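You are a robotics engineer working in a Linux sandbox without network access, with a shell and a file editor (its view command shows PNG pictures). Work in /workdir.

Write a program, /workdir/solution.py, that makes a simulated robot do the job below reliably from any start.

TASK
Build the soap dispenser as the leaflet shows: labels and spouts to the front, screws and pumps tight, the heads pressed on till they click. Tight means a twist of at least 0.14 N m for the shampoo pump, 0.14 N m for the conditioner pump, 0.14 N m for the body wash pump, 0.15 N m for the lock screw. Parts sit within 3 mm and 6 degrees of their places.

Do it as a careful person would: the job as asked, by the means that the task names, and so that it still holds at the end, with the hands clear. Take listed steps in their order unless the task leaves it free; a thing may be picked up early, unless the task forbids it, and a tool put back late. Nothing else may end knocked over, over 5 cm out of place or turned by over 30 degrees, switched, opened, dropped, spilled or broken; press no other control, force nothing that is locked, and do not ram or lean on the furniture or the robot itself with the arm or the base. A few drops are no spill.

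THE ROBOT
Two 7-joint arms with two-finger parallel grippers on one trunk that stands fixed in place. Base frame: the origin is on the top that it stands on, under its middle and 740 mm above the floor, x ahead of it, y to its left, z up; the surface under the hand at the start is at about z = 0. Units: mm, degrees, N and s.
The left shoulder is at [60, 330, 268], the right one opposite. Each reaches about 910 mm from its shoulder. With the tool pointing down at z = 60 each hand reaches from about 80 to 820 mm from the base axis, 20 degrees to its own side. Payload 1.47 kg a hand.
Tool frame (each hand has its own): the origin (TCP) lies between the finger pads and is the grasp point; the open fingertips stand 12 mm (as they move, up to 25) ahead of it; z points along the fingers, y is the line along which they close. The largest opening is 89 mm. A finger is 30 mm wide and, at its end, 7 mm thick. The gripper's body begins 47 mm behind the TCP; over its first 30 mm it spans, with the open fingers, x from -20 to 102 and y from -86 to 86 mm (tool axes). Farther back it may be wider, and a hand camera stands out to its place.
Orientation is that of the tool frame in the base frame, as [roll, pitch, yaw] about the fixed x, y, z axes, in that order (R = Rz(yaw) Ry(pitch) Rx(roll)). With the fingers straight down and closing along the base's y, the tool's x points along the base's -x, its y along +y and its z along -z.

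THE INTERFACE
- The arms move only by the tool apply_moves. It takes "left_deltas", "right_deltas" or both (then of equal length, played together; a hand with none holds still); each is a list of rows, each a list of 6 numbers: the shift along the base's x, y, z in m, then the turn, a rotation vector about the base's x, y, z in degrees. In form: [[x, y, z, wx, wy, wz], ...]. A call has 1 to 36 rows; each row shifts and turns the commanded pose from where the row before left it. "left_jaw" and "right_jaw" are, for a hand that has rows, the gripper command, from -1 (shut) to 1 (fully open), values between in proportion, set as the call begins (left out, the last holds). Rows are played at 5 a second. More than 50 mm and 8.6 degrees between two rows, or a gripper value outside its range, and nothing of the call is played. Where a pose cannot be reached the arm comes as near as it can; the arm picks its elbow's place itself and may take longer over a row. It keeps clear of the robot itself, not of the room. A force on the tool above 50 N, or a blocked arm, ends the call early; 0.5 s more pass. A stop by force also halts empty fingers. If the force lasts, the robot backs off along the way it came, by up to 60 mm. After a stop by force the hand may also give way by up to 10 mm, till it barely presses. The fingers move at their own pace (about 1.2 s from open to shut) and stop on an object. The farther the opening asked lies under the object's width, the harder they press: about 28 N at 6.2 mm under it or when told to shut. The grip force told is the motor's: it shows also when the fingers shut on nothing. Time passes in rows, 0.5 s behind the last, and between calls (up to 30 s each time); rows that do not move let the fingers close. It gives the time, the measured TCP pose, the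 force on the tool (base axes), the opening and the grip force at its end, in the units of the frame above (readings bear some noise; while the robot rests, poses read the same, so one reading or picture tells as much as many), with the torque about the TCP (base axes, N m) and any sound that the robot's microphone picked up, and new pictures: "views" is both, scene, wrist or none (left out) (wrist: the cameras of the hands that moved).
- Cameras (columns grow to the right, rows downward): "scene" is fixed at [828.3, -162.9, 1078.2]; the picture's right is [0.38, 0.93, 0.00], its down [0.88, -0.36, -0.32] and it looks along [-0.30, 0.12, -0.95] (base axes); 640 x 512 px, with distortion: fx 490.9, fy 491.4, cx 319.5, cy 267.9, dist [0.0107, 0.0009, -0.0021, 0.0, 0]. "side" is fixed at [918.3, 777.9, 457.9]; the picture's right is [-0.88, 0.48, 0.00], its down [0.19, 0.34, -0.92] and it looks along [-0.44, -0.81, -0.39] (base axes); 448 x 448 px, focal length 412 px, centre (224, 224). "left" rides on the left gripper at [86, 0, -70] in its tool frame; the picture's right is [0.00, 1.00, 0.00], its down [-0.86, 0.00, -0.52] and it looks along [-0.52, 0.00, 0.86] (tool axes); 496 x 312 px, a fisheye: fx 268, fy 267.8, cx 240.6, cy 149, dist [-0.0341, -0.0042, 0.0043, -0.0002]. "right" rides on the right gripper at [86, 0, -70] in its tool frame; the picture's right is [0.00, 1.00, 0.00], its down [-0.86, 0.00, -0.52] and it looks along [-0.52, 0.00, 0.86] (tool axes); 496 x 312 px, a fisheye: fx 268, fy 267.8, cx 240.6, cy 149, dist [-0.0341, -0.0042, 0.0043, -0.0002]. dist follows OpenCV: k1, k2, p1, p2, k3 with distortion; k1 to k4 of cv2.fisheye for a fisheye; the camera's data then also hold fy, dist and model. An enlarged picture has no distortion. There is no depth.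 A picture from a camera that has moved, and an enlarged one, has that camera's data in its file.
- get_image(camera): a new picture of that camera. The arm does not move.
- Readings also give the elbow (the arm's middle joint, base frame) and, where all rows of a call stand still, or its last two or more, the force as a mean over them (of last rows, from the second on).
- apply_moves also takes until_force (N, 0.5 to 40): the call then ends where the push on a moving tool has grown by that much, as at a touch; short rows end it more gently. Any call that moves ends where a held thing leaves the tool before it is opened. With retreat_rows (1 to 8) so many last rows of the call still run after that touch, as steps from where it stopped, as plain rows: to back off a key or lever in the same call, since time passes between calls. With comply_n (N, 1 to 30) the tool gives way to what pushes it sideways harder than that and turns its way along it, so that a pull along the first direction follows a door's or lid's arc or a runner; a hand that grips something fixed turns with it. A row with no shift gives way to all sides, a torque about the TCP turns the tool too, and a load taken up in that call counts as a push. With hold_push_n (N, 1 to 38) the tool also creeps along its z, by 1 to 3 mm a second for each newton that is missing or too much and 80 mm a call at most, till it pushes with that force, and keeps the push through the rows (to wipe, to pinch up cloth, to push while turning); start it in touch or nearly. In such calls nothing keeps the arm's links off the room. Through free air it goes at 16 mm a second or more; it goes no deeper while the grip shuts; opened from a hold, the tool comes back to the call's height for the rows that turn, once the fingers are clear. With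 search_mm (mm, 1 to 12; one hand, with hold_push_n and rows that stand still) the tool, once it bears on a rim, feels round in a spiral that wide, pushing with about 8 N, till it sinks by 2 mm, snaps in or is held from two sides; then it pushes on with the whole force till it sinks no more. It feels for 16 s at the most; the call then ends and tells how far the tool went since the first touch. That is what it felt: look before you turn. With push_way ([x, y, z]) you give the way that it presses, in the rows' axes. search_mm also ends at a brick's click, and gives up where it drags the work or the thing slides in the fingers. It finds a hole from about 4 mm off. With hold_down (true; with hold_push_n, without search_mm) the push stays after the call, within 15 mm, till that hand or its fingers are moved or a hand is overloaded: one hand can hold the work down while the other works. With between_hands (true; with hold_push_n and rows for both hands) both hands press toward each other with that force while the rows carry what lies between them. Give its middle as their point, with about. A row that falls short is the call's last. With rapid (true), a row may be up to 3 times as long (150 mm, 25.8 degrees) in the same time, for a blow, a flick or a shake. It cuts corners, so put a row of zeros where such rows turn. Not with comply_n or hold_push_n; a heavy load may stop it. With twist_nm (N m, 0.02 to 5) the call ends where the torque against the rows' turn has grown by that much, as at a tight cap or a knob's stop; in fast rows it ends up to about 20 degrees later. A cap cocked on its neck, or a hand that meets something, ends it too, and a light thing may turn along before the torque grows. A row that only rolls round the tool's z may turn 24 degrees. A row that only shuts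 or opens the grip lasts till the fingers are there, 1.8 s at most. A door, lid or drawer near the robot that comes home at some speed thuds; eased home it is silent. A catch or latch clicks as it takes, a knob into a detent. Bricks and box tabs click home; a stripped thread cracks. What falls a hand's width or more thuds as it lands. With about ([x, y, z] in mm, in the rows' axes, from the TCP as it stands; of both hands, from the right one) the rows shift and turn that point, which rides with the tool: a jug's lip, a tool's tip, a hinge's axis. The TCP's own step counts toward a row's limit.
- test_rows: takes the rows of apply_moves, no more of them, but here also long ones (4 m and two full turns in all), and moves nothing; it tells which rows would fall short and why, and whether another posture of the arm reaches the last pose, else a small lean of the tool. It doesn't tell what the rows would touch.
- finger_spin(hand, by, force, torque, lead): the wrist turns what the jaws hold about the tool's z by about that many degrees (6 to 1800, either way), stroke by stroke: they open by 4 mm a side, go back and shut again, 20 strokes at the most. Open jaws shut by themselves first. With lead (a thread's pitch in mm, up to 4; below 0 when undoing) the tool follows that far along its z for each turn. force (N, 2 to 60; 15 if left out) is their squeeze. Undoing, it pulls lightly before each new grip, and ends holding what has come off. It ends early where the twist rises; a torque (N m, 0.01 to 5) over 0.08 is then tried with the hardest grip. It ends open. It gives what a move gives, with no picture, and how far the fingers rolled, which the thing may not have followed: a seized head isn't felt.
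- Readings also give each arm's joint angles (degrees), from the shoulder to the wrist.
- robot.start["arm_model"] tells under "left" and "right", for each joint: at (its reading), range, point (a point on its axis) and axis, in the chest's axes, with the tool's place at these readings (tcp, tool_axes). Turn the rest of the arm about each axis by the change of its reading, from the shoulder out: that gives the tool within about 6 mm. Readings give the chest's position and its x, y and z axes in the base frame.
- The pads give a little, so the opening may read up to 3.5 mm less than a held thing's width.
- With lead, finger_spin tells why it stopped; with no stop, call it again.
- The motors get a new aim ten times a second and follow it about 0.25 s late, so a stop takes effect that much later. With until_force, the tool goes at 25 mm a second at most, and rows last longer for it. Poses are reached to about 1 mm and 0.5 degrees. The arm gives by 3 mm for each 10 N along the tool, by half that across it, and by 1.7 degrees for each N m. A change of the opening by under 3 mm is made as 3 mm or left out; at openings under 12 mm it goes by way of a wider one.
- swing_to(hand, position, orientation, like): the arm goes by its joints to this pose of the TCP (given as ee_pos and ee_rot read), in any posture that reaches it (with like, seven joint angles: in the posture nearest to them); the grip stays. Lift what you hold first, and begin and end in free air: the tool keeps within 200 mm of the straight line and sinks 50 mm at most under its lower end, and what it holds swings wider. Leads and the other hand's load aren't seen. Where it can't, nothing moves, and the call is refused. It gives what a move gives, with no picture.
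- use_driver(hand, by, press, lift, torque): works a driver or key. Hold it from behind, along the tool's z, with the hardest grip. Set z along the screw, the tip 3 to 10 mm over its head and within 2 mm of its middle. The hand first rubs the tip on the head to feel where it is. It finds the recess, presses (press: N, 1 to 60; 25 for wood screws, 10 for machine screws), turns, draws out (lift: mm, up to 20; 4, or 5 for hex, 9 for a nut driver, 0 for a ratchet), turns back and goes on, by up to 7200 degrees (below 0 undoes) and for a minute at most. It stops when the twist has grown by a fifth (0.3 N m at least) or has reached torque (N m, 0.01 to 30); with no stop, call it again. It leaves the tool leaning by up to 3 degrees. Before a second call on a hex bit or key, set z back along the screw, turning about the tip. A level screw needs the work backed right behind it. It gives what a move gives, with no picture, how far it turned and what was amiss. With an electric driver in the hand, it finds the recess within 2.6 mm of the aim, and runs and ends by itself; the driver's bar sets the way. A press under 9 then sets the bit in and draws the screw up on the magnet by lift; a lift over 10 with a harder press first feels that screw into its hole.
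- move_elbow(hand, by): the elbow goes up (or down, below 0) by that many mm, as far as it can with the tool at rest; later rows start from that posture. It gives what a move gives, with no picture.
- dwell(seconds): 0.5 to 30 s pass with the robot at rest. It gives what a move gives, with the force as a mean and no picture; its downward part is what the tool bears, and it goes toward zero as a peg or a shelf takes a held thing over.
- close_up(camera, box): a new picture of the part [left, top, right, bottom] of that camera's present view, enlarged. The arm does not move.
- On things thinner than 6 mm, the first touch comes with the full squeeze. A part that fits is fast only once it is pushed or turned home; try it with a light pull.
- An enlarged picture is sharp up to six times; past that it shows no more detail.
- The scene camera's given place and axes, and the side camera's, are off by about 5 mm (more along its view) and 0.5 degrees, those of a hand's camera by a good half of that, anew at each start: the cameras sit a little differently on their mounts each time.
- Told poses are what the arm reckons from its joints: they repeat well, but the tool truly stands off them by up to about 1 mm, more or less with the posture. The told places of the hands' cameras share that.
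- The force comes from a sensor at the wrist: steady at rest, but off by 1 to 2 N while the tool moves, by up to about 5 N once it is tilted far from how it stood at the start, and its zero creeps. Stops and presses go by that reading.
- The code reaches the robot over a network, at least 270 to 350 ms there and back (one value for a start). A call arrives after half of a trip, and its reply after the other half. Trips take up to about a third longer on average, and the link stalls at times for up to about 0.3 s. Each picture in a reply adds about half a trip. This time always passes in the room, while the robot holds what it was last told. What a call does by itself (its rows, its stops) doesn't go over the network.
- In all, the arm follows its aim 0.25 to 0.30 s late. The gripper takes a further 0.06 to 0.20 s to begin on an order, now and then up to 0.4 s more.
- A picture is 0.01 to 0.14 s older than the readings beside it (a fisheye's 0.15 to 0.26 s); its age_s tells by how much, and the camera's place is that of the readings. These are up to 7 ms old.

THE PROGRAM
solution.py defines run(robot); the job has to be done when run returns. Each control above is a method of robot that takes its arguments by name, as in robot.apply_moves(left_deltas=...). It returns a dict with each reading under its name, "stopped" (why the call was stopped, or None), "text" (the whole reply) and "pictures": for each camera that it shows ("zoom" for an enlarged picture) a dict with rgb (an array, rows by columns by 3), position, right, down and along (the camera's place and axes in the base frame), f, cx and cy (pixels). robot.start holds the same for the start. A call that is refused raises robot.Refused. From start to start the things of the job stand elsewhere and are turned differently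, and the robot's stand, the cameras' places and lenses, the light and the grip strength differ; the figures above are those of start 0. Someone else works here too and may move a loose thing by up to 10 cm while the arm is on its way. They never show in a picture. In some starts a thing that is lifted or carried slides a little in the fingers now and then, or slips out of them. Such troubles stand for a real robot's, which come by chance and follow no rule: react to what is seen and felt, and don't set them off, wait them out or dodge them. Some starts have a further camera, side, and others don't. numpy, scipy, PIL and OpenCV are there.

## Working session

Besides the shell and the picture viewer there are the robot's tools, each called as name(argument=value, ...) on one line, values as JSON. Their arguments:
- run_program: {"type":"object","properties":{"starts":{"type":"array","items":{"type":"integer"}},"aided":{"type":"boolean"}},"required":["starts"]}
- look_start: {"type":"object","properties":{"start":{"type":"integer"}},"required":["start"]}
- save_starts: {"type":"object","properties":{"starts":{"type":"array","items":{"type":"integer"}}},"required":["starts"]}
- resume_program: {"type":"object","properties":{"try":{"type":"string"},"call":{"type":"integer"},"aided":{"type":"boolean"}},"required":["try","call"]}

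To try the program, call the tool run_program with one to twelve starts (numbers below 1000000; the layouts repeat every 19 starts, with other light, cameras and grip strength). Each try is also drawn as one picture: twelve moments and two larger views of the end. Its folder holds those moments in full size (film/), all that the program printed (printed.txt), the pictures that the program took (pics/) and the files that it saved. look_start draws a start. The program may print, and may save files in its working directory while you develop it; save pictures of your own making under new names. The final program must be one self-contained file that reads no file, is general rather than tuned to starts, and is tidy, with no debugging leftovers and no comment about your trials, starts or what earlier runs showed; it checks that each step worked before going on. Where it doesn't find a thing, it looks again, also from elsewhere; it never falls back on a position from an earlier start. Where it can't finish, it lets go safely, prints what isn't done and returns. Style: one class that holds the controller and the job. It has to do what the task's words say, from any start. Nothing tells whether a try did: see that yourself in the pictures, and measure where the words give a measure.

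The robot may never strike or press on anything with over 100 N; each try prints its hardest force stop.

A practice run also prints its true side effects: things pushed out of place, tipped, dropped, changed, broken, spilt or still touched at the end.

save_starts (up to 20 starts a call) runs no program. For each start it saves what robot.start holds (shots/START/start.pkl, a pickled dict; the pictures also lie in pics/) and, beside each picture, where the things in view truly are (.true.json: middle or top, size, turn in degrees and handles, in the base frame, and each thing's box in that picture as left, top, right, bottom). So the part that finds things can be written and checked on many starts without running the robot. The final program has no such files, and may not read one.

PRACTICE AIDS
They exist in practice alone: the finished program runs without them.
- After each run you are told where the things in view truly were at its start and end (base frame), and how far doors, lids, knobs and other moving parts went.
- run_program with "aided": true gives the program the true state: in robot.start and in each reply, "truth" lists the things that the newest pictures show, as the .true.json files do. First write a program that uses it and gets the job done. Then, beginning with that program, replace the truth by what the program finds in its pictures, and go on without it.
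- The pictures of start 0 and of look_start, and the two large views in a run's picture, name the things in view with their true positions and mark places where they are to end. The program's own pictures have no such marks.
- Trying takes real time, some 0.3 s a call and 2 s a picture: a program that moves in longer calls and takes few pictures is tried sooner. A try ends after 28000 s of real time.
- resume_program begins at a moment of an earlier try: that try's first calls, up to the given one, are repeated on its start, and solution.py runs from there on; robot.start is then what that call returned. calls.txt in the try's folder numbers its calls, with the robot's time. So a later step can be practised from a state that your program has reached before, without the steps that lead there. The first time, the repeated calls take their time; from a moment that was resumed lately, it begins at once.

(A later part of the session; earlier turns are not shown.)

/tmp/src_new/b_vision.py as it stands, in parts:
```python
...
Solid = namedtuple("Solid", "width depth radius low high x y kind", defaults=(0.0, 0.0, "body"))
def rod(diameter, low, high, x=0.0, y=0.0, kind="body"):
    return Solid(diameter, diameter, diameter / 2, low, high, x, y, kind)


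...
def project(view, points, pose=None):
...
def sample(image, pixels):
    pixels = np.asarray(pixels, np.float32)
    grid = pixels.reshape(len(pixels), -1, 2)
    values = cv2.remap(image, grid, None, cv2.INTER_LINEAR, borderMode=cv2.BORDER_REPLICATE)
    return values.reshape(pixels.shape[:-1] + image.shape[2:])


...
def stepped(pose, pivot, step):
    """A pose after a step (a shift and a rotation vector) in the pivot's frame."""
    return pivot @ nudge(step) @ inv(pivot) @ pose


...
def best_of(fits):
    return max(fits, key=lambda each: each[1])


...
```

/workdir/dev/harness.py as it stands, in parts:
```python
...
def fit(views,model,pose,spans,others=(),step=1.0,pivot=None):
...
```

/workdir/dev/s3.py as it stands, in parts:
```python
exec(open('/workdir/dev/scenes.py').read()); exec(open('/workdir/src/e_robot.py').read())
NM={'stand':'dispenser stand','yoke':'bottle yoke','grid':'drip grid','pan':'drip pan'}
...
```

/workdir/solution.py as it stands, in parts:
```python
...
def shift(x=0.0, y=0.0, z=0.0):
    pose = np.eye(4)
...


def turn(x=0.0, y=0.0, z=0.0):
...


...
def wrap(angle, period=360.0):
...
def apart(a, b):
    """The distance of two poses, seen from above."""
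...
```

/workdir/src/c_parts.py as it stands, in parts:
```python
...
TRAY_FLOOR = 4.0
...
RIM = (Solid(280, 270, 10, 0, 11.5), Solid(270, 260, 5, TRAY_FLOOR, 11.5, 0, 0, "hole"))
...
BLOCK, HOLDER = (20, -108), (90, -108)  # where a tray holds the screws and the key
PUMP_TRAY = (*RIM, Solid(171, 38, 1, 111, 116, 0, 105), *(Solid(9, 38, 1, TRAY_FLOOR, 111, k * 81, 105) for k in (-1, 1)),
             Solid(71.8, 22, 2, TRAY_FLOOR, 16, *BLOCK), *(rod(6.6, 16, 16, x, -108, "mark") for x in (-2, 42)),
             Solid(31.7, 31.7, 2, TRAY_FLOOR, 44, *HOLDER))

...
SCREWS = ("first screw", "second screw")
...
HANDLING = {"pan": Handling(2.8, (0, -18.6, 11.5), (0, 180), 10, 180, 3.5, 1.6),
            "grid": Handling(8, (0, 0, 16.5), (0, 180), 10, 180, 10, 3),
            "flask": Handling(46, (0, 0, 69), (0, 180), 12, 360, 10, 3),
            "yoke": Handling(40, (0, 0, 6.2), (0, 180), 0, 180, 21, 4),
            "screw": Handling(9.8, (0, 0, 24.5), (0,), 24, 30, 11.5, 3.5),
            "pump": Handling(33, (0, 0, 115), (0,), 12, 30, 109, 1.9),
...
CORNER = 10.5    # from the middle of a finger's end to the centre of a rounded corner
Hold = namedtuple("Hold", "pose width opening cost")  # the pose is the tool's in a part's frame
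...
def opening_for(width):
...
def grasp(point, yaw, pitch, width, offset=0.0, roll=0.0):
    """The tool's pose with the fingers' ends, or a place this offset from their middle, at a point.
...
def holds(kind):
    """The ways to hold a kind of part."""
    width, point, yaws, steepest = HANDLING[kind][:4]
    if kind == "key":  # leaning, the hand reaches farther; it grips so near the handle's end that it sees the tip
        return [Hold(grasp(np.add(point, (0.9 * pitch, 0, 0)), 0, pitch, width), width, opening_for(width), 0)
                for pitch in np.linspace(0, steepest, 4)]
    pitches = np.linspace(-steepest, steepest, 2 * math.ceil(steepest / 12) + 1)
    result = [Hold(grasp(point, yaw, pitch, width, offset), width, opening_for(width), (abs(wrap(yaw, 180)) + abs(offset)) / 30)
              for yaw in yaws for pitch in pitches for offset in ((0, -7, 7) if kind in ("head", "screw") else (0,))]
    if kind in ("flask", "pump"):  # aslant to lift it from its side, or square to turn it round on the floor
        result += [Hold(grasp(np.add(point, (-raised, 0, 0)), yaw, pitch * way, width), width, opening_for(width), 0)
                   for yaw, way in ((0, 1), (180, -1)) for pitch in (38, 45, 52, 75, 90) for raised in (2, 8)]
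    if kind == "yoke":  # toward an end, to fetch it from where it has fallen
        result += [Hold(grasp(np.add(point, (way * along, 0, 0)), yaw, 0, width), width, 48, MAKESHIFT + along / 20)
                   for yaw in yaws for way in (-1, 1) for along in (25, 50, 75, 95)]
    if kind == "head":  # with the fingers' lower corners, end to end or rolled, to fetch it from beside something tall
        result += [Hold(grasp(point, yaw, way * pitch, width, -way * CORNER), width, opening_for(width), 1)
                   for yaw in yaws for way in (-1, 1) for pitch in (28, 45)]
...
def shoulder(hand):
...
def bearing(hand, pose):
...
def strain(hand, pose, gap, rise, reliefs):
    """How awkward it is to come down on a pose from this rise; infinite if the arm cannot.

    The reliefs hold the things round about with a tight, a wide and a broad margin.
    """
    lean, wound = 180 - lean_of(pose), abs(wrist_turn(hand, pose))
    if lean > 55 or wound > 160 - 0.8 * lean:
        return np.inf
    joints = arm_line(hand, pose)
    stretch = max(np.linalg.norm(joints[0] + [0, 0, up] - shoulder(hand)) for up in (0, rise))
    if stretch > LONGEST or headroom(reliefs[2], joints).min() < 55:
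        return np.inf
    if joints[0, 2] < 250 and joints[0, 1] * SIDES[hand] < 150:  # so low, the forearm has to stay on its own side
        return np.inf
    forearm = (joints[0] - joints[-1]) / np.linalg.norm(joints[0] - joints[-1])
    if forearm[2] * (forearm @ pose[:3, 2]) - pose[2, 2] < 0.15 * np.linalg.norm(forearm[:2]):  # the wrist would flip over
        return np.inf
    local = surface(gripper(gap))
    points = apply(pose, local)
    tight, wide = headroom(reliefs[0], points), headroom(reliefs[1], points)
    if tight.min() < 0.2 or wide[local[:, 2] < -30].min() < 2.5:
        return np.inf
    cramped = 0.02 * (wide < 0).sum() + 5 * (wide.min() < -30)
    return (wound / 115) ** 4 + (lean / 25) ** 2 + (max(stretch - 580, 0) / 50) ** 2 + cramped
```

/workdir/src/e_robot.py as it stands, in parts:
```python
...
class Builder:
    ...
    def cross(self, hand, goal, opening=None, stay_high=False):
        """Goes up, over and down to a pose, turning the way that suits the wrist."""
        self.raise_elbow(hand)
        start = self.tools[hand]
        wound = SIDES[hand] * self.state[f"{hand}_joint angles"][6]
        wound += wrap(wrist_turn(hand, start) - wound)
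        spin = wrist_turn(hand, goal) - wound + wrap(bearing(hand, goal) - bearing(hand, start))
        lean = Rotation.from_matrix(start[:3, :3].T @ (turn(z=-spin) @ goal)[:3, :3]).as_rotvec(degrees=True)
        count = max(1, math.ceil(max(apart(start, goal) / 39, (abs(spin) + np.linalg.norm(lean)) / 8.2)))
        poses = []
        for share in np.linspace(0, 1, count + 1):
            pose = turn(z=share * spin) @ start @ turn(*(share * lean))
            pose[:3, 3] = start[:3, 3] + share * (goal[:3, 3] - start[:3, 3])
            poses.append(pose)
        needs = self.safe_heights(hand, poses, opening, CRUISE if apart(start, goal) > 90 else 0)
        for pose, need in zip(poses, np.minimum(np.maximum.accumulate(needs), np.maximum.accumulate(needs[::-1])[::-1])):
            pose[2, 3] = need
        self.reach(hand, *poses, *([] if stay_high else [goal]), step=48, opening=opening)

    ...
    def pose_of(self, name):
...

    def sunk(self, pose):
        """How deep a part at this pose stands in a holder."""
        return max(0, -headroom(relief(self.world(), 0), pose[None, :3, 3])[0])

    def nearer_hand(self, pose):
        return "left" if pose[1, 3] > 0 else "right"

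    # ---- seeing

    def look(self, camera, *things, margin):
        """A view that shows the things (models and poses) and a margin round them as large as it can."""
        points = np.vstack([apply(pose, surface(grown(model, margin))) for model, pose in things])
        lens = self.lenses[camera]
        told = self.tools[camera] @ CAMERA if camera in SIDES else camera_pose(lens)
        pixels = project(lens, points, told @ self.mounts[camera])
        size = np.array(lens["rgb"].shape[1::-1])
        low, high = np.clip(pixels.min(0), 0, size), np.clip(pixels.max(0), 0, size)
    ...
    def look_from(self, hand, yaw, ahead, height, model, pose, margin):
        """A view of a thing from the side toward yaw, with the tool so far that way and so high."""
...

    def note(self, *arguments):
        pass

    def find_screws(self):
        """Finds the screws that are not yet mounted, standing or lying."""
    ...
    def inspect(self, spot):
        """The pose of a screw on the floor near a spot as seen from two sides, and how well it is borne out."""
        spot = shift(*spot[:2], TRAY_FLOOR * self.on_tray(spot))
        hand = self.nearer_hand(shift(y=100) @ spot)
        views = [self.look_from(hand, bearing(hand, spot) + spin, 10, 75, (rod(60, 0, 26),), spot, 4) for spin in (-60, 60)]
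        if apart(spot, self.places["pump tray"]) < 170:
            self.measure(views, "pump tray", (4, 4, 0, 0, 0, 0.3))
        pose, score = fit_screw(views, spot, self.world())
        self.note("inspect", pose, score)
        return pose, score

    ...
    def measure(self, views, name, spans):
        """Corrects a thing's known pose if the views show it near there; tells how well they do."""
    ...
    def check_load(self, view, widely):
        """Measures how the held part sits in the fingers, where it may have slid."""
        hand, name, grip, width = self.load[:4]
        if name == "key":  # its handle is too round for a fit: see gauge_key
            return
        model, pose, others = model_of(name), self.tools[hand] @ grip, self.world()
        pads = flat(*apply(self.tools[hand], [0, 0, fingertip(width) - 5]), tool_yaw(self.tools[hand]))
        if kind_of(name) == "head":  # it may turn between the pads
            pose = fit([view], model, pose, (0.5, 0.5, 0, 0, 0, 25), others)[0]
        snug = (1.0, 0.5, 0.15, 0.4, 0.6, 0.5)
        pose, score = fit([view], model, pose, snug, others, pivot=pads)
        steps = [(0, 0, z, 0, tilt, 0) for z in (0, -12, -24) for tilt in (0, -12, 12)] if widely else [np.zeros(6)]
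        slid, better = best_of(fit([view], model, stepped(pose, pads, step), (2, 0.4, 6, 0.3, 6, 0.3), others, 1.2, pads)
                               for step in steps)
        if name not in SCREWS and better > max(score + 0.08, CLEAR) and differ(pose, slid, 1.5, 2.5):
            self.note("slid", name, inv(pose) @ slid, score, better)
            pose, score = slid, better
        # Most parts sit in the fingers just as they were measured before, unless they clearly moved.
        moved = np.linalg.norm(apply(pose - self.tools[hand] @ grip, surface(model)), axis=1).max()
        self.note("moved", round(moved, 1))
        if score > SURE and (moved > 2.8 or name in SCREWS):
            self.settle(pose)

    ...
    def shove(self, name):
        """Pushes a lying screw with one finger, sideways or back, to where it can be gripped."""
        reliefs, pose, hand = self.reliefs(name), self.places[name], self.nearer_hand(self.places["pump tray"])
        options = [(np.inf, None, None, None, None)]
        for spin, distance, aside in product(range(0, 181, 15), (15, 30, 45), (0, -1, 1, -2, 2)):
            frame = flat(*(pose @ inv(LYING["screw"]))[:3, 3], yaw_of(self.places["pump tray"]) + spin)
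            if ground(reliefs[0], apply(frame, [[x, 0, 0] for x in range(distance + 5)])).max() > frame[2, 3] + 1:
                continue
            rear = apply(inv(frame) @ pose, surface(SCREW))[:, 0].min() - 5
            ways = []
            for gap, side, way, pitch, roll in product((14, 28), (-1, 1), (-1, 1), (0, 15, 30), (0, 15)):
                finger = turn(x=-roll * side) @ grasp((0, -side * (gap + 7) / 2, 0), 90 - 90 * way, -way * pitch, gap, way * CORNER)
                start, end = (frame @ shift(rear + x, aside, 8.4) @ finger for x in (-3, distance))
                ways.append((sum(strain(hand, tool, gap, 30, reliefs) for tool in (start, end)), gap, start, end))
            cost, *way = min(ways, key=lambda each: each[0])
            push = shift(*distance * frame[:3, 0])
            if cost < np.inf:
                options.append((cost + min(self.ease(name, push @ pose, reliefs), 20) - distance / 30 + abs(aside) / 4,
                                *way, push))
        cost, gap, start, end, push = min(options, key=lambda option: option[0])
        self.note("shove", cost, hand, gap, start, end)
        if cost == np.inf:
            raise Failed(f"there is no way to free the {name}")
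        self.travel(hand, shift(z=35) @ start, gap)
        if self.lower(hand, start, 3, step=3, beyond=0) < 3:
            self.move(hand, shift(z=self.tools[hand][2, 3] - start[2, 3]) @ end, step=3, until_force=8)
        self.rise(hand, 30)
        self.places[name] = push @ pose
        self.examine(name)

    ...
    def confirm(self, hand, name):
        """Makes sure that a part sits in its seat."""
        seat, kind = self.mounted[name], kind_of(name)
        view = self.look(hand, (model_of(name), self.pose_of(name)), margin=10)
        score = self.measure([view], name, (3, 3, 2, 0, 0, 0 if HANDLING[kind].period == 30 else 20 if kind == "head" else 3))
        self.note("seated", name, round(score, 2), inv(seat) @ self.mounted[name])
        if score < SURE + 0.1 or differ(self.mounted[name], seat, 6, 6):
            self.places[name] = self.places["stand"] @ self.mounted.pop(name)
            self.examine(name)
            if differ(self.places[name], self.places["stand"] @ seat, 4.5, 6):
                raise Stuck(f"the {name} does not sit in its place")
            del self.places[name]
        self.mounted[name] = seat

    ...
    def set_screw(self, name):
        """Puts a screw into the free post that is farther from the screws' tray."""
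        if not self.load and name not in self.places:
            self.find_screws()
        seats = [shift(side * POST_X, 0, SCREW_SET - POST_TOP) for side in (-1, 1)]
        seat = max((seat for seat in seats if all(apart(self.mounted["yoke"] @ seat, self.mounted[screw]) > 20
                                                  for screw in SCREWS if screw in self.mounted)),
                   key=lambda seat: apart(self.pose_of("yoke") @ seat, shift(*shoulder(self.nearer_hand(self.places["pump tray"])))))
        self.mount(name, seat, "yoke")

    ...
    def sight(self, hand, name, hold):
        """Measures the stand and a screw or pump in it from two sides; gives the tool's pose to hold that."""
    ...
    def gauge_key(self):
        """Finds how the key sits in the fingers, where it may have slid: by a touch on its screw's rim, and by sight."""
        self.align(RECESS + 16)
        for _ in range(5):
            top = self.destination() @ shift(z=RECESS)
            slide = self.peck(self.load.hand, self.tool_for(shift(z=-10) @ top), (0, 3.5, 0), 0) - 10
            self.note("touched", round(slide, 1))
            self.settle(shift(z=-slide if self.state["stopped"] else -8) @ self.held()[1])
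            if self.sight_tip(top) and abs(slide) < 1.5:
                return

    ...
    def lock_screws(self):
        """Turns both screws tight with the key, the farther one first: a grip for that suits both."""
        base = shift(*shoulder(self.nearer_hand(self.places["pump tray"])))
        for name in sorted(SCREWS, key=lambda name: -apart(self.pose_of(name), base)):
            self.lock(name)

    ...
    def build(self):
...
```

```bash
cd /workdir && cat src/b_vision.py
```

```text
# ---------------------------------------------------------------- solid models

# An upright prism with a rounded rectangle as its outline. Its kind is "body", "hole" or
# "mark" (an outline on a top).
Solid = namedtuple("Solid", "width depth radius low high x y kind", defaults=(0.0, 0.0, "body"))


def rod(diameter, low, high, x=0.0, y=0.0, kind="body"):
    return Solid(diameter, diameter, diameter / 2, low, high, x, y, kind)


@lru_cache(maxsize=None)
def outline(solid, step):
    """Points round a solid's outline, about step apart, and their outward normals."""
    points, normals = [], []
    half = np.array([solid.width, solid.depth]) / 2 - solid.radius
    corners = half * np.array([[1, 1], [-1, 1], [-1, -1], [1, -1]])
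    for k in range(4):
        count = max(1, round(solid.radius * math.pi / 2 / step))
        angles = (k + (np.arange(count) + 0.5) / count) * math.pi / 2
        arc = np.stack([np.cos(angles), np.sin(angles)], 1)
        points.append(corners[k] + solid.radius * arc)
        normals.append(arc)
        side = corners[(k + 1) % 4] - corners[k]
        count = round(np.linalg.norm(side) / step)
        points.append(corners[k] + np.outer((np.arange(count) + 0.5) / max(count, 1), side))
        facing = np.array([math.cos((k + 1) * math.pi / 2), math.sin((k + 1) * math.pi / 2)])
        points[-1] = points[-1] + solid.radius * facing
        normals.append(np.tile(facing, (count, 1)))
    return np.vstack(points) + [solid.x, solid.y], np.vstack(normals)


@lru_cache(maxsize=None)
def surface(model):
    """Points all over a model."""
    points = []
    for solid in model:
        if solid.kind == "body":
            rim, middle = outline(solid, 4.0)[0], np.array([solid.x, solid.y])
            rings = [(rim, z) for z in np.linspace(solid.low, solid.high, math.ceil((solid.high - solid.low) / 12) + 1)]
            rings += [(middle + share * (rim[::2] - middle), z) for share in (0.3, 0.65) for z in (solid.low, solid.high)]
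            points += [np.column_stack([ring, np.full(len(ring), z)]) for ring, z in rings]
    return np.vstack(points)


def extent(solid, directions):
    """How far a solid's outline extends along each of these level directions."""
    half = np.array([solid.width, solid.depth]) / 2 - solid.radius
    return np.abs(directions) @ half + solid.radius + directions @ [solid.x, solid.y]


def widened(solid, by):
    return solid._replace(width=solid.width + 2 * by, depth=solid.depth + 2 * by, radius=max(solid.radius + by, 0.1))


def grown(model, by):
    return tuple(widened(solid, by)._replace(low=solid.low - by, high=solid.high + by) for solid in model)


MAP = (1800, 3200)  # cells of half a mm, from the base forward and to both sides


def cells(points):
    return np.round(2 * points[:, :2] + [0, MAP[1] / 2]).astype(np.int32)


def relief(things, margin):
    """A map of how high the things (models and poses) reach, each widened by a margin."""
    blocks = []
    for model, pose in things:
        for solid in model:
            solid = widened(solid, margin if solid.kind == "body" else -margin)
            if solid.kind != "mark" and min(solid.width, solid.depth) > 1:
                rim = outline(solid, 2.0)[0]
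                points = apply(pose, np.vstack([np.insert(rim, 2, z, 1) for z in (solid.low, solid.high)]))
                low, high = points[:, 2].min(), points[:, 2].max()
                blocks.append((high, high if solid.kind == "body" else low, cv2.convexHull(cells(points)[:, ::-1])))
    heights = np.zeros(MAP, np.float32)
    for _, level, hull in sorted(blocks, key=lambda block: block[0]):
        cv2.fillConvexPoly(heights, hull, level)
    return heights


def ground(heights, points):
    """The heights of a relief under points."""
    return heights[tuple(np.clip(cells(points), 0, np.array(MAP) - 1).T)]


def headroom(heights, points):
    return points[:, 2] - ground(heights, points)


COMPASS = np.array([[math.cos(k * math.pi / 8), math.sin(k * math.pi / 8)] for k in range(16)])
FACES = np.vstack([np.column_stack([COMPASS, np.zeros(16)]), [[0, 0, 1], [0, 0, -1]]])


@lru_cache(maxsize=None)
def reaches(solid):
    """How far a solid extends toward each of the faces."""
    return np.append(extent(solid, COMPASS), [solid.high, -solid.low])


def hidden(model, points, eye):
    """Which points the model's solids hide from the eye (all in the model's frame)."""
    start, rate = points @ FACES.T, (eye - points) @ FACES.T
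    nearest = np.minimum(start.min(0, initial=np.inf), FACES @ eye)
    model = [solid for solid in model if (nearest < reaches(solid) + 0.25).all()]
    rate = np.where(np.abs(rate) < 1e-9, 1e-9, rate)

    def passage(solid, growth):
        cross = (reaches(solid) + growth - start) / rate
        return np.where(rate < 0, cross, 0).max(1, initial=0), np.where(rate > 0, cross, 1).min(1, initial=1)

    holes = [passage(solid, 0.25) for solid in model if solid.kind == "hole"]
    result = np.zeros(len(points), bool)
    for solid in model:
        if solid.kind == "body":
            enter, leave = passage(solid, -0.35)
            result |= np.all([enter < leave, *((first > enter) | (last < leave) for first, last in holes)], 0)
    return result


def contour(model, eye, step):
    """Points on the model's edges, their tangents, and whether the eye sees them."""
    points, tangents = [], []
    for solid in model:
        rim, normals = outline(solid, step)
        for z in {solid.high, solid.low}:
            points.append(np.column_stack([rim, np.full(len(rim), z)]))
            tangents.append(np.column_stack([-normals[:, 1], normals[:, 0], np.zeros(len(rim))]))
        if solid.kind == "body" and solid.high - solid.low > 5:
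            angles = np.radians(np.arange(0.5, 360))
            round_ = np.stack([np.cos(angles), np.sin(angles)], 1)
            facing = round_ @ eye[:2] - extent(solid, round_) > 0
            half = np.array([solid.width, solid.depth]) / 2 - solid.radius
            count = round((solid.high - solid.low) / step)
            heights = solid.low + (np.arange(count) + 0.5) / max(count, 1) * (solid.high - solid.low)
            for normal in round_[facing != np.roll(facing, 1)]:
                foot = np.sign(normal) * half + solid.radius * normal + [solid.x, solid.y]
                points.append(np.column_stack([np.tile(foot, (count, 1)), heights]))
                tangents.append(np.tile([0.0, 0.0, 1.0], (count, 1)))
    points = np.vstack(points)
    return points, np.vstack(tangents), ~hidden(model, points, eye)


# ---------------------------------------------------------------- pictures

def camera_pose(picture):
    pose = np.eye(4)
    pose[:3] = np.column_stack([picture[k] for k in ("right", "down", "along", "position")])
    pose[:3, :3] = Rotation.from_matrix(pose[:3, :3]).as_matrix()
    return pose


def make_view(picture, mount, screens=()):
    """A picture with its camera's pose, corrected by mount. Screens: (model, pose) in its way."""
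    told = camera_pose(picture)
    image = cv2.GaussianBlur(picture["rgb"].astype(np.float32), (0, 0), 0.9)
    noise = float(np.quantile(np.sqrt((np.diff(image, axis=1) ** 2).mean(2)), 0.4))
    return dict(picture, told=told, pose=told @ mount, image=image, noise=noise, screens=list(screens), fields={})


def shrunk(picture, factor):
    """An enlarged picture with fewer pixels, and so with less noise."""
    if factor >= 1:
        return picture
    rgb = cv2.resize(picture["rgb"].astype(np.float32), None, fx=factor, fy=factor, interpolation=cv2.INTER_AREA)
    return dict(picture, rgb=rgb, f=picture["f"] * factor, fy=picture.get("fy", picture["f"]) * factor,
                **{key: (picture[key] + 0.5) * factor - 0.5 for key in ("cx", "cy")})


def project(view, points, pose=None):
    local = apply(inv(view["pose"] if pose is None else pose), points)
    x, y, z = local[..., 0], local[..., 1], local[..., 2]
    if view.get("model") == "fisheye":
        radius = np.hypot(x, y) + 1e-9
        angle = np.arctan2(radius, z)
        scale = angle * np.polyval(np.append(view["dist"][::-1], 1), angle ** 2) / radius
        x, y = x * scale, y * scale
    else:
        x, y = x / np.maximum(z, 1e-3), y / np.maximum(z, 1e-3)
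        if view.get("model") == "radial":
            k1, k2, p1, p2, k3 = view["dist"]
            r2 = x * x + y * y
            gain = 1 + r2 * (k1 + r2 * (k2 + r2 * k3))
            x, y = (x * gain + 2 * p1 * x * y + p2 * (r2 + 2 * x * x),
                    y * gain + 2 * p2 * x * y + p1 * (r2 + 2 * y * y))
    return np.stack([view["cx"] + view["f"] * x, view["cy"] + view.get("fy", view["f"]) * y], -1)


def sample(image, pixels):
    pixels = np.asarray(pixels, np.float32)
    grid = pixels.reshape(len(pixels), -1, 2)
    values = cv2.remap(image, grid, None, cv2.INTER_LINEAR, borderMode=cv2.BORDER_REPLICATE)
    return values.reshape(pixels.shape[:-1] + image.shape[2:])


def in_sight(view, points, others=()):
    pixels = project(view, points)
    seen = ((pixels > 3) & (pixels < np.array(view["image"].shape[1::-1]) - 4)).all(-1)
    for model, pose in view["screens"] + list(others):
        back = inv(pose)
        seen[seen] = ~hidden(model, apply(back, points[seen]), apply(back, view["pose"][:3, 3]))
    return seen


def grain(view, point):
    """The size of a pixel at a point, in mm."""
    return 0.1 / max(np.linalg.norm(np.diff(project(view, [point, point + 0.1 * view["pose"][:3, 0]]), axis=0)), 1e-3)


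def visible_edges(view, model, pose, step, others=()):
    """The model's edge points that a view shows, with their pixels and normals in the picture."""
    points, tangents, seen = contour(model, apply(inv(pose), view["pose"][:3, 3]), step)
    seen[seen] = in_sight(view, apply(pose, points[seen]), others)
    points, tangents = points[seen], tangents[seen]
    pixels = project(view, apply(pose, points))
    along = project(view, apply(pose, points + 0.1 * tangents)) - pixels
    along /= np.linalg.norm(along, axis=1, keepdims=True) + 1e-9
    return points, pixels, along[:, ::-1] * [1, -1]


def edge_field(image, blur):
    """Thin edges as a blurred field of doubled normal angles: about 1 long on a clear edge."""
    light = np.log(image + 14.0)
    gx, gy = (cv2.Sobel(light, cv2.CV_32F, dx, 1 - dx, scale=0.125) for dx in (1, 0))
    xx, yy, xy = (gx * gx).mean(2), (gy * gy).mean(2), (gx * gy).mean(2)
    power = xx + yy
    angle = 0.5 * np.arctan2(2 * xy, xx - yy)
    rows, columns = np.indices(power.shape, np.float32)
    ridge = np.ones(power.shape, bool)
    for way in (1, -1):
        ridge &= power >= cv2.remap(power, columns + way * np.cos(angle), rows + way * np.sin(angle), cv2.INTER_LINEAR)
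    field = np.dstack([xx - yy, 2 * xy]) * (ridge / (power + 0.02 ** 2))[..., None]
    field = cv2.GaussianBlur(field.astype(np.float32), (0, 0), blur) * (2.5 * blur)
    return field / np.maximum(np.linalg.norm(field, axis=2, keepdims=True), 1)


def doubled(normals):
    return np.stack([normals[..., 0] ** 2 - normals[..., 1] ** 2, 2 * normals[..., 0] * normals[..., 1]], -1)


def nearest_edges(view, pixels, normals, window):
    """For each pixel the offset along its normal to the best edge within window, and its trust."""
    offsets = np.arange(-math.ceil(window) - 2, math.ceil(window) + 2.1, 0.5)
    line = pixels[:, None] + offsets[None, :, None] * normals[:, None]
    sideways = normals[:, None, ::-1] * [1.2, -1.2]
    profile = sum(sample(view["image"], line + k * sideways) for k in (-1, 0, 1)) / 3
    slope = np.sqrt(((profile[:, 2:] - profile[:, :-2]) ** 2).mean(2))
    faint = 0.02 * (profile[:, 2:-2].mean(2) + 14.0) + view["noise"]
    peak = (slope[:, 1:-1] >= slope[:, 2:]) & (slope[:, 1:-1] > slope[:, :-2])
    trust = peak * slope[:, 1:-1] ** 2 / (slope[:, 1:-1] ** 2 + faint ** 2)
    best = np.argmax(trust * np.exp(-(offsets[2:-2] / window) ** 2), axis=1)
    index = np.arange(len(best))
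    before, at, after = (slope[index, best + k] for k in range(3))
    found = offsets[2:-2][best] + 0.25 * np.clip((after - before) / (2 * at - before - after + 1e-6), -1, 1)
    return found, trust[index, best] * (np.abs(found) <= window)


def stepped(pose, pivot, step):
    """A pose after a step (a shift and a rotation vector) in the pivot's frame."""
    return pivot @ nudge(step) @ inv(pivot) @ pose


def motion(view, points, pose, pivot):
    """How the pixels of model points move with six small steps of the model."""
    base = project(view, apply(pose, points))
    after = [project(view, apply(stepped(pose, pivot, step), points)) for step in 0.01 * np.eye(6)]
    return (np.stack(after, -1) - base[..., None]) / 0.01


def spacing(model):
    """A step between edge points that suits the model's size."""
    size = max(max(s.width, s.depth, s.high - s.low) for s in model)
    return float(np.clip(size / 50, 0.6, 2.5))


def edge_terms(view, model, pose, pivot, window, others):
    """Linear equations (rows, offsets, weights) that draw a model onto the edges of one view."""
    points, pixels, normals = visible_edges(view, model, pose, spacing(model), others)
    if len(points) < 5:
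        return np.zeros((0, 6)), np.zeros(0), np.zeros(0)
    size = grain(view, apply(pose, points.mean(0)))
    window = max(window / size, 1.5)
    offsets, trust = nearest_edges(view, pixels, normals, window)
    rows = np.einsum("ni,nij->nj", normals, motion(view, points, pose, pivot))
    return rows, offsets, trust / (1 + (offsets / (0.4 * window)) ** 2)


def agreement(views, model, pose, others=(), window=0.45):
    """The share of the model's visible edges that the views bear out."""
    trusts = [np.zeros(5)]
    for view in views:
        points, pixels, normals = visible_edges(view, model, pose, spacing(model), others)
        if len(points):
            near = max(window / grain(view, apply(pose, points.mean(0))), 1.0)
            trusts.append(nearest_edges(view, pixels, normals, near)[1])
    return float(np.concatenate(trusts).mean())


def refine(views, model, pose, pivot, slack, others=(), windows=(1.5, 1.0, 0.7, 0.5, 0.4, 0.4)):
    """Draws a pose onto the nearest edges. Slack: how free each of its six steps is, 0 for fixed."""
    slack = np.asarray(slack, float)
    total = np.zeros(6)
    for window in windows:
        terms = [edge_terms(view, model, pose, pivot, window, others) for view in views]
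        rows, offsets, weights = (np.concatenate(part) for part in zip(*terms))
        rows = rows * slack
        normal = rows.T @ (rows * 0.2 * weights[:, None]) + np.eye(6)
        step = np.linalg.solve(normal, rows.T @ (0.2 * weights * offsets) - total)
        total += step
        pose = stepped(pose, pivot, step * slack)
    return pose


def scan(views, model, pose, pivot, spans, step, others):
    """Tries a lattice of small steps (spans: six half widths) from a pose; gives the best three."""
    lever = np.abs(apply(inv(pivot) @ pose, surface(model))).max()
    pitches = np.array([step] * 3 + [math.degrees(1.5 * step / lever)] * 3)
    axes = [pitch * np.arange(-count, count + 1) for pitch, count in zip(pitches, np.floor(spans / pitches + 0.3))]
    lattice = np.stack(np.meshgrid(*axes, indexing="ij"), -1).reshape(-1, 6).astype(np.float32)
    scores = np.zeros(len(lattice))
    for view in views:
        points, pixels, normals = visible_edges(view, model, pose, spacing(model), others)
        if len(points) < 5:
            continue
        every = slice(None, None, 1 + len(points) // 250)
        blur = round(max(0.6 * step / grain(view, apply(pose, points.mean(0))), 1.0), 1)
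        if blur not in view["fields"]:
            view["fields"][blur] = edge_field(view["image"], blur)
        moves = motion(view, points[every], pose, pivot).astype(np.float32)
        for first in range(0, len(lattice), 4000):
            tried = pixels[every] + np.tensordot(lattice[first:first + 4000], moves, (1, 2))
            values = sample(view["fields"][blur], tried) * doubled(normals[every])
            scores[first:first + 4000] += np.maximum(values.sum(2), 0).sum(1) * every.step
    poses = []
    while len(poses) < 3 and scores.max() >= 0:
        best = lattice[np.argmax(scores)]
        poses.append(stepped(pose, pivot, best))
        scores[(np.abs(lattice - best) <= 2.5 * pitches).all(1)] = -1
    return poses


def fit(views, model, pose, spans, others=(), step=1.0, pivot=None):
    """The pose near this one that suits the views best, and their agreement with it.

    The spans bound the six steps, which are taken about the pivot or else in a level frame.
    """
    pivot = flat(*pose[:3, 3], yaw_of(pose)) if pivot is None else pivot
    poses = [refine(views, model, start, pivot, spans, others, (1.2 * step, 0.8 * step, 0.6, 0.4, 0.4))
             for start in scan(views, model, pose, pivot, spans, step, others)]
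    return best_of((each, agreement(views, model, each, others)) for each in poses)


def best_of(fits):
    return max(fits, key=lambda each: each[1])


def calibrate(sightings):
    """Finds a camera's mount, and the level poses of things that stand on the table.

    A sighting is a model and a list of views, each with the model's pose as that view shows it.
    """
    marks = [(index, view, visible_edges(view, model, pose, 8.0)[0], pose)
             for index, (model, seen) in enumerate(sightings) for view, pose in seen]

    def unpack(values):
        return nudge(values[:6]), [flat(x, y, 0, yaw) for x, y, yaw in values[6:].reshape(-1, 3)]

    def errors(values):
        mount, poses = unpack(values)
        offsets = [(project(view, apply(poses[index], points), view["told"] @ mount)
                    - project(view, apply(pose, points))).ravel() / math.sqrt(len(points))
                   for index, view, points, pose in marks]
        return np.concatenate([*offsets, values[:6] * [0.03, 0.03, 0.02, 0.3, 0.3, 0.3]])

    starts = [(*seen[0][1][:2, 3], yaw_of(seen[0][1])) for _, seen in sightings]
    return unpack(least_squares(errors, np.append(np.zeros(6), starts)).x)
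```

```bash
cd /workdir && cat src/d_search.py
```

```text
# ---------------------------------------------------------------- searching

def chroma(image):
    """Red and blue against green, whatever the brightness."""
    light = np.log(np.asarray(image, np.float32) + 6.0)
    return light[..., [0, 2]] - light[..., [1]]


def likeness(image, colour, tint):
    """How much pixels have a colour, from 0 to 1. Tint: the chroma of the bare table."""
    wanted = np.array(CHROMAS[colour], np.float32)
    size = np.linalg.norm(wanted)
    seen = chroma(image) - np.float32(tint)
    along, across = seen @ wanted / size ** 2, seen @ (wanted[::-1] * np.float32([1, -1])) / size ** 2
    return np.clip(2.5 * along - 0.5, 0, 1) * np.exp(-(across / (0.45 * np.maximum(along, 0.4))) ** 2)


def overhead(views, level, area, cell):
    """The views laid flat on a level, rows along x; also each cell's place and whether it is seen."""
    xs, ys = (np.arange(low, high, cell) for low, high in area)
    places = np.stack(np.meshgrid(xs, ys, [level], indexing="ij"), -1)[:, :, 0]
    image, margin = np.zeros(places.shape, np.float32), np.zeros(places.shape[:2])
    for view in views:
        pixels = project(view, places)
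        inside = np.minimum(pixels, np.array(view["image"].shape[1::-1]) - 1 - pixels).min(-1)
        better = inside > margin
        image[better], margin[better] = sample(view["image"], pixels)[better], inside[better]
    return image, places, margin > 2


def search(views, part, area, tint, keep, cell=1.6):
    """The likeliest places, as level poses on its floor, of a part that is somewhere in the area."""
    image, places, seen = overhead(views, part.floor + part.level, area, cell)
    shape = [cv2.getOptimalDFTSize(size) for size in seen.shape]
    spectrum = fft2(edge_field(image, 1.2) @ np.complex64([1, 1j]) * seen, shape)
    points, tangents, shown = contour(part.model, apply(inv(part.posture), [0, 0, 1e4]), cell)
    points, tangents = apply(part.posture, points), tangents @ part.posture[:3, :3].T
    near = shown & (np.abs(points[:, 2] - part.level) < 6) & (np.abs(tangents[:, 2]) < 0.2)
    points, tangents = points[near], tangents[near]
    count = max(1, round(math.radians(part.period) * np.abs(points[:, :2]).max() / cell / 2.5))
    best, yaws = np.zeros(seen.shape), np.zeros(seen.shape)
    for yaw in np.arange(count) * part.period / count:
        cells = np.round(apply(turn(z=yaw), points)[:, :2] / cell).astype(int) % shape
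        stencil = np.zeros(shape, np.complex64)
        np.add.at(stencil, tuple(cells.T), (apply(turn(z=yaw), tangents) @ [1, -1j, 0]) ** 2 / len(points))
        score = ifft2(spectrum * fft2(stencil).conj()).real[:len(seen), :seen.shape[1]]
        yaws[score > best] = yaw
        best = np.maximum(best, score)
    if part.colour and upright(part.posture):
        best *= cv2.GaussianBlur(likeness(image, part.colour, tint), (0, 0), 6 / cell) + 0.2
    elif part.colour:  # a label or a glare may cover most of a lying part
        disc = cv2.getStructuringElement(cv2.MORPH_ELLIPSE, (round(part.level / cell) | 1,) * 2)
        colour = cv2.morphologyEx(likeness(image, part.colour, tint) ** 4, cv2.MORPH_CLOSE, disc)
        best *= cv2.GaussianBlur(colour, (0, 0), part.level / 2.5 / cell) + 0.05
    poses = []
    for _ in range(keep):
        index = np.unravel_index(np.argmax(best), best.shape)
        poses.append(flat(*places[index][:2], part.floor, yaws[index]))
        best[np.linalg.norm(places - places[index], axis=2) < (8 if upright(part.posture) else 16)] = 0
    return poses


def dark_spots(views, area, near, reach, others, tint):
    """The places of small dark things in the open; clear ones and those within reach of near come first."""
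    image, places, seen = overhead(views, 17, area, 1.0)
    light = np.log(image.mean(2) + 10)
    dark = cv2.morphologyEx(light, cv2.MORPH_BLACKHAT, cv2.getStructuringElement(cv2.MORPH_ELLIPSE, (21, 21)))
    grey = np.exp(-((chroma(image) - np.float32(tint)) ** 2).sum(2) / 0.5 ** 2)
    dark = cv2.GaussianBlur(dark * grey, (0, 0), 3.0) * seen
    peaks = (dark == cv2.dilate(dark, np.ones((13, 13)))) & (dark > 0.1)
    ranks = dark[peaks] / (1 + (np.linalg.norm(places[peaks] - near, axis=1) / reach) ** 2)
    spots = places[peaks][np.argsort(-ranks)]
    spots = spots[ground(relief(others, 10), spots) < 100]
    return spots[np.any([in_sight(view, spots, others) for view in views], 0)]


def darkness(view, point):
    """How much darker than their surroundings the narrow things near a point show, from 0 to 1."""
    size = 2 * round(7 / grain(view, point)) + 1
    light = np.log(view["image"].max(2) + 4)
    return np.clip(cv2.morphologyEx(light, cv2.MORPH_BLACKHAT, np.ones((size, size))) / 0.8, 0, 1)


def silhouette(view, dark, pose, others, shifts):
    """For level shifts of a screw's pose: how much darker it shows than a narrow band round it."""
    eye = apply(inv(pose), view["pose"][:3, 3])
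    across = np.array([-eye[1], eye[0], 0]) / np.linalg.norm(eye[:2])
    spots = np.array([side * across + [0, 0, z] for z in np.arange(-5.25, 30, 1.5) for side in np.arange(-7.2, 7.3, 1.2)])
    behind = spots + 0.3 * (spots - eye)
    inner, rim, outer = (hidden(grown(SCREW, by), behind, eye) for by in (0, 0.9, 2.4))
    points = apply(pose, spots)
    weights = in_sight(view, apply(pose, spots + 0.03 * (eye - spots)), others) * inner / inner.sum()
    weights = weights - in_sight(view, points) * (outer & ~rim) / (outer & ~rim).sum()
    used = weights != 0
    return sample(dark, project(view, points[used] + shifts[:, None])) @ weights[used] if used.any() else np.zeros(len(shifts))


def fit_screw(views, spot, others):
    """The pose of a screw that stands or lies near a spot on the floor, and how well the views bear it out."""
    darks = [darkness(view, spot[:3, 3]) for view in views]

    def darkest(start, offsets):
        shifts = np.array([(x, y, 0.0) for x, y in product(offsets, repeat=2)])
        scores = np.mean([silhouette(view, dark, start, others, shifts) for view, dark in zip(views, darks)], 0)
        return shift(*shifts[scores.argmax()]) @ start, scores.max()

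    def edges(start, span, spin):
        pivot = shift(*apply(start, [0, 0, 12]))
        return fit(views, SCREW, start, (span, span, 0, 0, 0, spin * (not upright(start))), others, 1.2, pivot)

    starts = [spot] + [spot @ turn(z=yaw) @ LYING["screw"] for yaw in range(0, 360, 10)]
    rough = sorted((darkest(start, np.arange(-14, 14.1)) for start in starts), key=lambda each: -each[1])
    fits = [edges(pose, 3, 8) for pose, _ in rough[:8]] + [edges(start, 8.5, 15) for start in starts[::3]]
    return best_of((pose, np.cbrt(score ** 2 * darkest(pose, [0])[1])) for pose, score in fits)


def colour_share(views, part, pose, tint):
    """How much of a part's faces shows its colour."""
    shares = [np.zeros(1)]
    for view in views:
        eye = apply(inv(pose), view["pose"][:3, 3])
        solid = max(part.model, key=lambda s: s.width * s.depth * (s.high - s.low))
        rim, normals = outline(solid, 3.0)
        rings = [np.column_stack([rim - 2.5 * normals, np.full(len(rim), solid.high)]),
                 np.column_stack([rim, np.full(len(rim), solid.high - 5)])]
        points = np.vstack(rings)
        points = apply(pose, points[~hidden(part.model, points, eye)])
        points = points[in_sight(view, points)]
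        if len(points):
            shares.append(likeness(sample(view["image"], project(view, points)), part.colour, tint))
    return float(np.concatenate(shares).mean())


def shows_label(view, pose):
    """Whether the front of a flask at this pose is paler in its middle than near its ends."""
    middle, ends = (np.median(sample(view["image"], project(view, apply(pose, points))).mean(1))
                    for points in ([[x, -23, z] for x in range(-12, 13, 4) for z in heights]
                                   for heights in (range(34, 80, 4), (12, 16, 93, 97))))
    return middle > 1.3 * ends


def table_tint(views, stand):
    """The chroma of the table round the stand."""
    rim, normals = outline(STAND[0], 6.0)
    points = apply(stand, np.column_stack([rim + 14 * normals, np.zeros(len(rim))]))
    return np.median(np.vstack([chroma(sample(view["image"], project(view, points)))[in_sight(view, points)]
                                for view in views]), axis=0)


def bright_tip(view, key):
    """Where a key's tip stands out best against a dark ground: x and y in the key's frame, and the contrast.

    The camera looks down on the key from the side of its x.
    """
    angles = np.radians(np.arange(-90, 91, 15))
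    arc = np.column_stack([np.cos(angles), np.sin(angles), 0 * angles])
    spots = np.array(list(product(np.arange(-9, 9.1, 0.2), np.arange(-4, 4.1, 0.2), [0])))
    light = np.log(view["image"][..., 2] + 14.0)  # in blue, the yellow handle is dark too

    def ring(radius, height):
        return sample(light, project(view, apply(key, spots[:, None] + radius * arc + [0, 0, height])))

    contrasts = (np.min([ring(2.0, height) for height in (0, 3, 6)], 0) - ring(3.1, 0)).mean(1)
    return spots[contrasts.argmax(), :2], contrasts.max()
```

```bash
cd /workdir && python3 - <<'EOF'
def sub(p,*pairs):
    s=open(p).read()
    for a,b in pairs:
        assert s.count(a)==1,(p,a,s.count(a))
        s=s.replace(a,b)
    open(p,'w').write(s)
sub('src/b_vision.py',
('''            rings = [(rim, z) for z in np.linspace(solid.low, solid.high, math.ceil((solid.high - solid.low) / 12) + 1)]
            rings += [(middle + share * (rim[::2] - middle), z) for share in (0.3, 0.65) for z in (solid.low, solid.high)]
''','''            ends = solid.low, solid.high
            rings = [(rim, z) for z in np.linspace(*ends, math.ceil((solid.high - solid.low) / 12) + 1)]
            rings += [(middle + share * (rim[::2] - middle), z) for share in (0.3, 0.65) for z in ends]
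'''))
sub('src/c_parts.py',
('''PUMP_TRAY = (*RIM, Solid(171, 38, 1, 111, 116, 0, 105), *(Solid(9, 38, 1, TRAY_FLOOR, 111, k * 81, 105) for k in (-1, 1)),
''','''PUMP_TRAY = (*RIM, Solid(171, 38, 1, 111, 116, 0, 105),
             *(Solid(9, 38, 1, TRAY_FLOOR, 111, k * 81, 105) for k in (-1, 1)),
'''),
('''    result = [Hold(grasp(point, yaw, pitch, width, offset), width, opening_for(width), (abs(wrap(yaw, 180)) + abs(offset)) / 30)
''','''    result = [Hold(grasp(point, yaw, pitch, width, offset), width, opening_for(width),
                   (abs(wrap(yaw, 180)) + abs(offset)) / 30)
'''),
('''    if forearm[2] * (forearm @ pose[:3, 2]) - pose[2, 2] < 0.15 * np.linalg.norm(forearm[:2]):  # the wrist would flip over
        return np.inf
''','''    if forearm[2] * (forearm @ pose[:3, 2]) - pose[2, 2] < 0.15 * np.linalg.norm(forearm[:2]):
        return np.inf  # the wrist would flip over
'''))
sub('src/d_search.py',
('''    spots = np.array([side * across + [0, 0, z] for z in np.arange(-5.25, 30, 1.5) for side in np.arange(-7.2, 7.3, 1.2)])
''','''    spots = np.array([side * across + [0, 0, z]
                      for z in np.arange(-5.25, 30, 1.5) for side in np.arange(-7.2, 7.3, 1.2)])
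'''),
('''    return sample(dark, project(view, points[used] + shifts[:, None])) @ weights[used] if used.any() else np.zeros(len(shifts))
''','''    if not used.any():
        return np.zeros(len(shifts))
    return sample(dark, project(view, points[used] + shifts[:, None])) @ weights[used]
'''))
sub('src/e_robot.py',
('''        for pose, need in zip(poses, np.minimum(np.maximum.accumulate(needs), np.maximum.accumulate(needs[::-1])[::-1])):
            pose[2, 3] = need
''','''        arch = np.minimum(np.maximum.accumulate(needs), np.maximum.accumulate(needs[::-1])[::-1])
        for pose, height in zip(poses, arch):
            pose[2, 3] = height
'''),
('''        views = [self.look_from(hand, bearing(hand, spot) + spin, 10, 75, (rod(60, 0, 26),), spot, 4) for spin in (-60, 60)]
''','''        views = [self.look_from(hand, bearing(hand, spot) + spin, 10, 75, (rod(60, 0, 26),), spot, 4)
                 for spin in (-60, 60)]
'''),
('''        slid, better = best_of(fit([view], model, stepped(pose, pads, step), (2, 0.4, 6, 0.3, 6, 0.3), others, 1.2, pads)
                               for step in steps)
''','''        loose = (2, 0.4, 6, 0.3, 6, 0.3)
        slid, better = best_of(fit([view], model, stepped(pose, pads, step), loose, others, 1.2, pads)
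                               for step in steps)
'''),
('''                finger = turn(x=-roll * side) @ grasp((0, -side * (gap + 7) / 2, 0), 90 - 90 * way, -way * pitch, gap, way * CORNER)
''','''                finger = turn(x=-roll * side) @ grasp((0, -side * (gap + 7) / 2, 0), 90 - 90 * way, -way * pitch,
                                                      gap, way * CORNER)
'''),
('''        score = self.measure([view], name, (3, 3, 2, 0, 0, 0 if HANDLING[kind].period == 30 else 20 if kind == "head" else 3))
''','''        spin = 0 if HANDLING[kind].period == 30 else 20 if kind == "head" else 3
        score = self.measure([view], name, (3, 3, 2, 0, 0, spin))
'''),
('''                   key=lambda seat: apart(self.pose_of("yoke") @ seat, shift(*shoulder(self.nearer_hand(self.places["pump tray"])))))
''','''                   key=lambda seat: self.remoteness(self.pose_of("yoke") @ seat))
'''),
('''        """Finds how the key sits in the fingers, where it may have slid: by a touch on its screw's rim, and by sight."""
''','''        """Finds how the key sits in the fingers, where it may have slid: by a touch on its screw, and by sight."""
'''),
('''        base = shift(*shoulder(self.nearer_hand(self.places["pump tray"])))
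        for name in sorted(SCREWS, key=lambda name: -apart(self.pose_of(name), base)):
''','''        for name in sorted(SCREWS, key=lambda name: -self.remoteness(self.pose_of(name))):
'''),
('''    # ---- seeing
''','''    def remoteness(self, pose):
        """How far a pose is from the arm that works with the screws and the key."""
        return apart(pose, shift(*shoulder(self.nearer_hand(self.places["pump tray"]))))

    # ---- seeing
'''))
EOF
cat > build.sh <<'EOF'
#!/bin/bash
# ./build.sh            final program;  ./build.sh dev/tN.py   with harness and test script
cd /workdir
if [ -z "$1" ]; then cat src/*.py | python3 -c "
import sys,re
s=sys.stdin.read()
s=s.replace('    def note(self, *arguments):\n        pass\n\n','')
s=re.sub(r'(?m)^ *self\.note\(.*\n','',s)
s=re.sub(r'\n{4,}','\n\n\n',s)
sys.stdout.write(s)" > solution.py; python3 -m pyflakes solution.py; else cat src/*.py dev/harness.py "$1" > solution.py; fi
python3 -m py_compile solution.py && (python3 -m pyflakes solution.py 2>/dev/null | grep -v "imported but\|redefinition" | head; true)
EOF
./build.sh; wc solution.py; grep -n "note" solution.py; awk 'length>120{print FNR": "length}' solution.py; grep -n -B1 -A1 "^# ------" solution.py; grep -n "#" solution.py | grep -v "# ----" | cut -c1-190; cat /tmp/o0 /tmp/o1 | cut -c1-200
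```

```text
  2006  13127 105180 solution.py
19-
20:# ---------------------------------------------------------------- poses (4 x 4 matrices)
21-
--
82-
83:# ---------------------------------------------------------------- solid models
84-
--
228-
229:# ---------------------------------------------------------------- pictures
230-
--
463-
464:# ---------------------------------------------------------------- the parts
465-
--
558-
559:# ---------------------------------------------------------------- the arms
560-
--
690-
691:# ---------------------------------------------------------------- searching
692-
--
859-
860:# ---------------------------------------------------------------- the controller and the job
861-
85:# An upright prism with a rounded rectangle as its outline. Its kind is "body", "hole" or
86:# "mark" (an outline on a top).
143:MAP = (1800, 3200)  # cells of half a mm, from the base forward and to both sides
469:COLOURS = ("orange", "green", "blue")  # from left to right, as on the leaflet
472:# Models stand on z = 0 with their front toward -y; a head's spout points along x.
493:BLOCK, HOLDER = (20, -108), (90, -108)  # where a tray holds the screws and the key
499:# Parts on their sides, with their tops toward x and their bulk over the origin.
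503:# Floor: the height at which a part waits. Level: the height of the outline that a search looks
504:# for. Period: the turn that leaves that outline the same.
522:# The fingers close on this width, with the middle of their ends at this point, turned by one of
523:# the yaws and leaning by up to pitch. Period: the turn that does not matter to the part's seat.
524:# Depth: how far the part goes into its seat. Within: so near its seat it is past all it could
525:# catch on; for a head, so far under the height at which it stands on the rim of its socket.
536:# Long parts go in tipped by an angle about an edge this far from their middle. The edge is that
537:# of holes (way 1) or the part's own (way -1). With a slope, the end so far from the middle goes first.
562:CAMERA = shift(86.2, 0, -70.35) @ turn(y=-31.15) @ turn(z=90)  # a hand camera in the tool's frame
563:POSTURE = [0, -30, -20, 125, -10, 82, 10]  # the joint angles of an arm that waits aside
564:LONGEST = 640.0  # from a shoulder to its wrist
565:CORNER = 10.5    # from the middle of a finger's end to the centre of a rounded corner
567:Hold = namedtuple("Hold", "pose width opening cost")  # the pose is the tool's in a part's frame
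568:MAKESHIFT = 6.0  # a hold that costs this much serves only to set a part aside
604:    if kind == "key":  # leaning, the hand reaches farther; it grips so near the handle's end that it sees the tip
611:    if kind in ("flask", "pump"):  # aslant to lift it from its side, or square to turn it round on the floor
614:    if kind == "yoke":  # toward an end, to fetch it from where it has fallen
617:    if kind == "head":  # with the fingers' lower corners, end to end or rolled, to fetch it from beside something tall
625:        # A lying screw is pinched with the fingers' lower corners: across its head or from end to end.
677:    if joints[0, 2] < 250 and joints[0, 1] * SIDES[hand] < 150:  # so low, the forearm has to stay on its own side
681:        return np.inf  # the wrist would flip over
741:    elif part.colour:  # a label or a glare may cover most of a lying part
851:    light = np.log(view["image"][..., 2] + 14.0)  # in blue, the yellow handle is dark too
862:ATTEMPTS, ROUNDS = 3, 3  # tries of a step in a row, and how often it comes up
863:CRUISE = 140.0            # the hands cross the table above the tallest loose part
864:SURE, CLEAR = 0.45, 0.68  # the agreement at which a fit counts, and at which one view is enough
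865:TIGHT, FIRM = 0.24, 0.18  # the twist that screws and pumps get, and the least that will do, N m
866:DRIFT = 0.3               # how far the tool swerves outward for each mm that the arm gives under a push
869:# Heights in the stand's frame: a screw's tip and a pump's foot as they meet the thread, and tight.
873:SOCKET, RECESS = 10.0, 4.0  # how deep a stem goes into its head, and the key into a screw
874:SWING = 76.0  # a stroke of the key: a sixth of a turn to drop in, and the rest to turn the screw
876:# Places to try round a seat, the likeliest first: a camera tells less along its view (x) than across.
880:# Grip: the part's pose in the tool's frame. It came from origin and goes to place: a pose in the
881:# frame of the target that it is mounted on or, with no target, a pose at which it is set aside.
884:# The steps of one stage may be done in any order.
902:        self.tools = {hand: self.reading(hand) for hand in SIDES}  # steadier than single readings
904:        self.places = {}   # the pose of every known thing that is not in a hand or on the stand
905:        self.mounted = {}  # the poses of the mounted parts in the stand's frame
1294:            if name in LONG_PARTS:  # it may lie on something
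1299:            if not is_round:  # a flask may lie on an edge, or the other way round
1354:        if name == "key":  # its handle is too round for a fit: see gauge_key
1358:        if kind_of(name) == "head":  # it may turn between the pads
1368:        # Most parts sit in the fingers just as they were measured before, unless they clearly moved.
1408:        if kind == "yoke":  # on its bearers
1423:        if kind != "pump":  # a lying flask or screw is first stood up
1465:            if name in LONG_PARTS:  # moved along itself, it would look much the same from so near
1577:            if short < catch - 3:  # through one hole and on the rim of the next
1838:            if depth > RECESS + 1.5 or not spots:  # beside the head, or nowhere in
0 t1339 calls447 pics119 j7 140 ng the parts far596 low -7.9 orange head  
1 t1354 calls450 pics119 j7 154 ng the parts far609 low -5.7 blue head  
python3.13: No module named pyflakes
```

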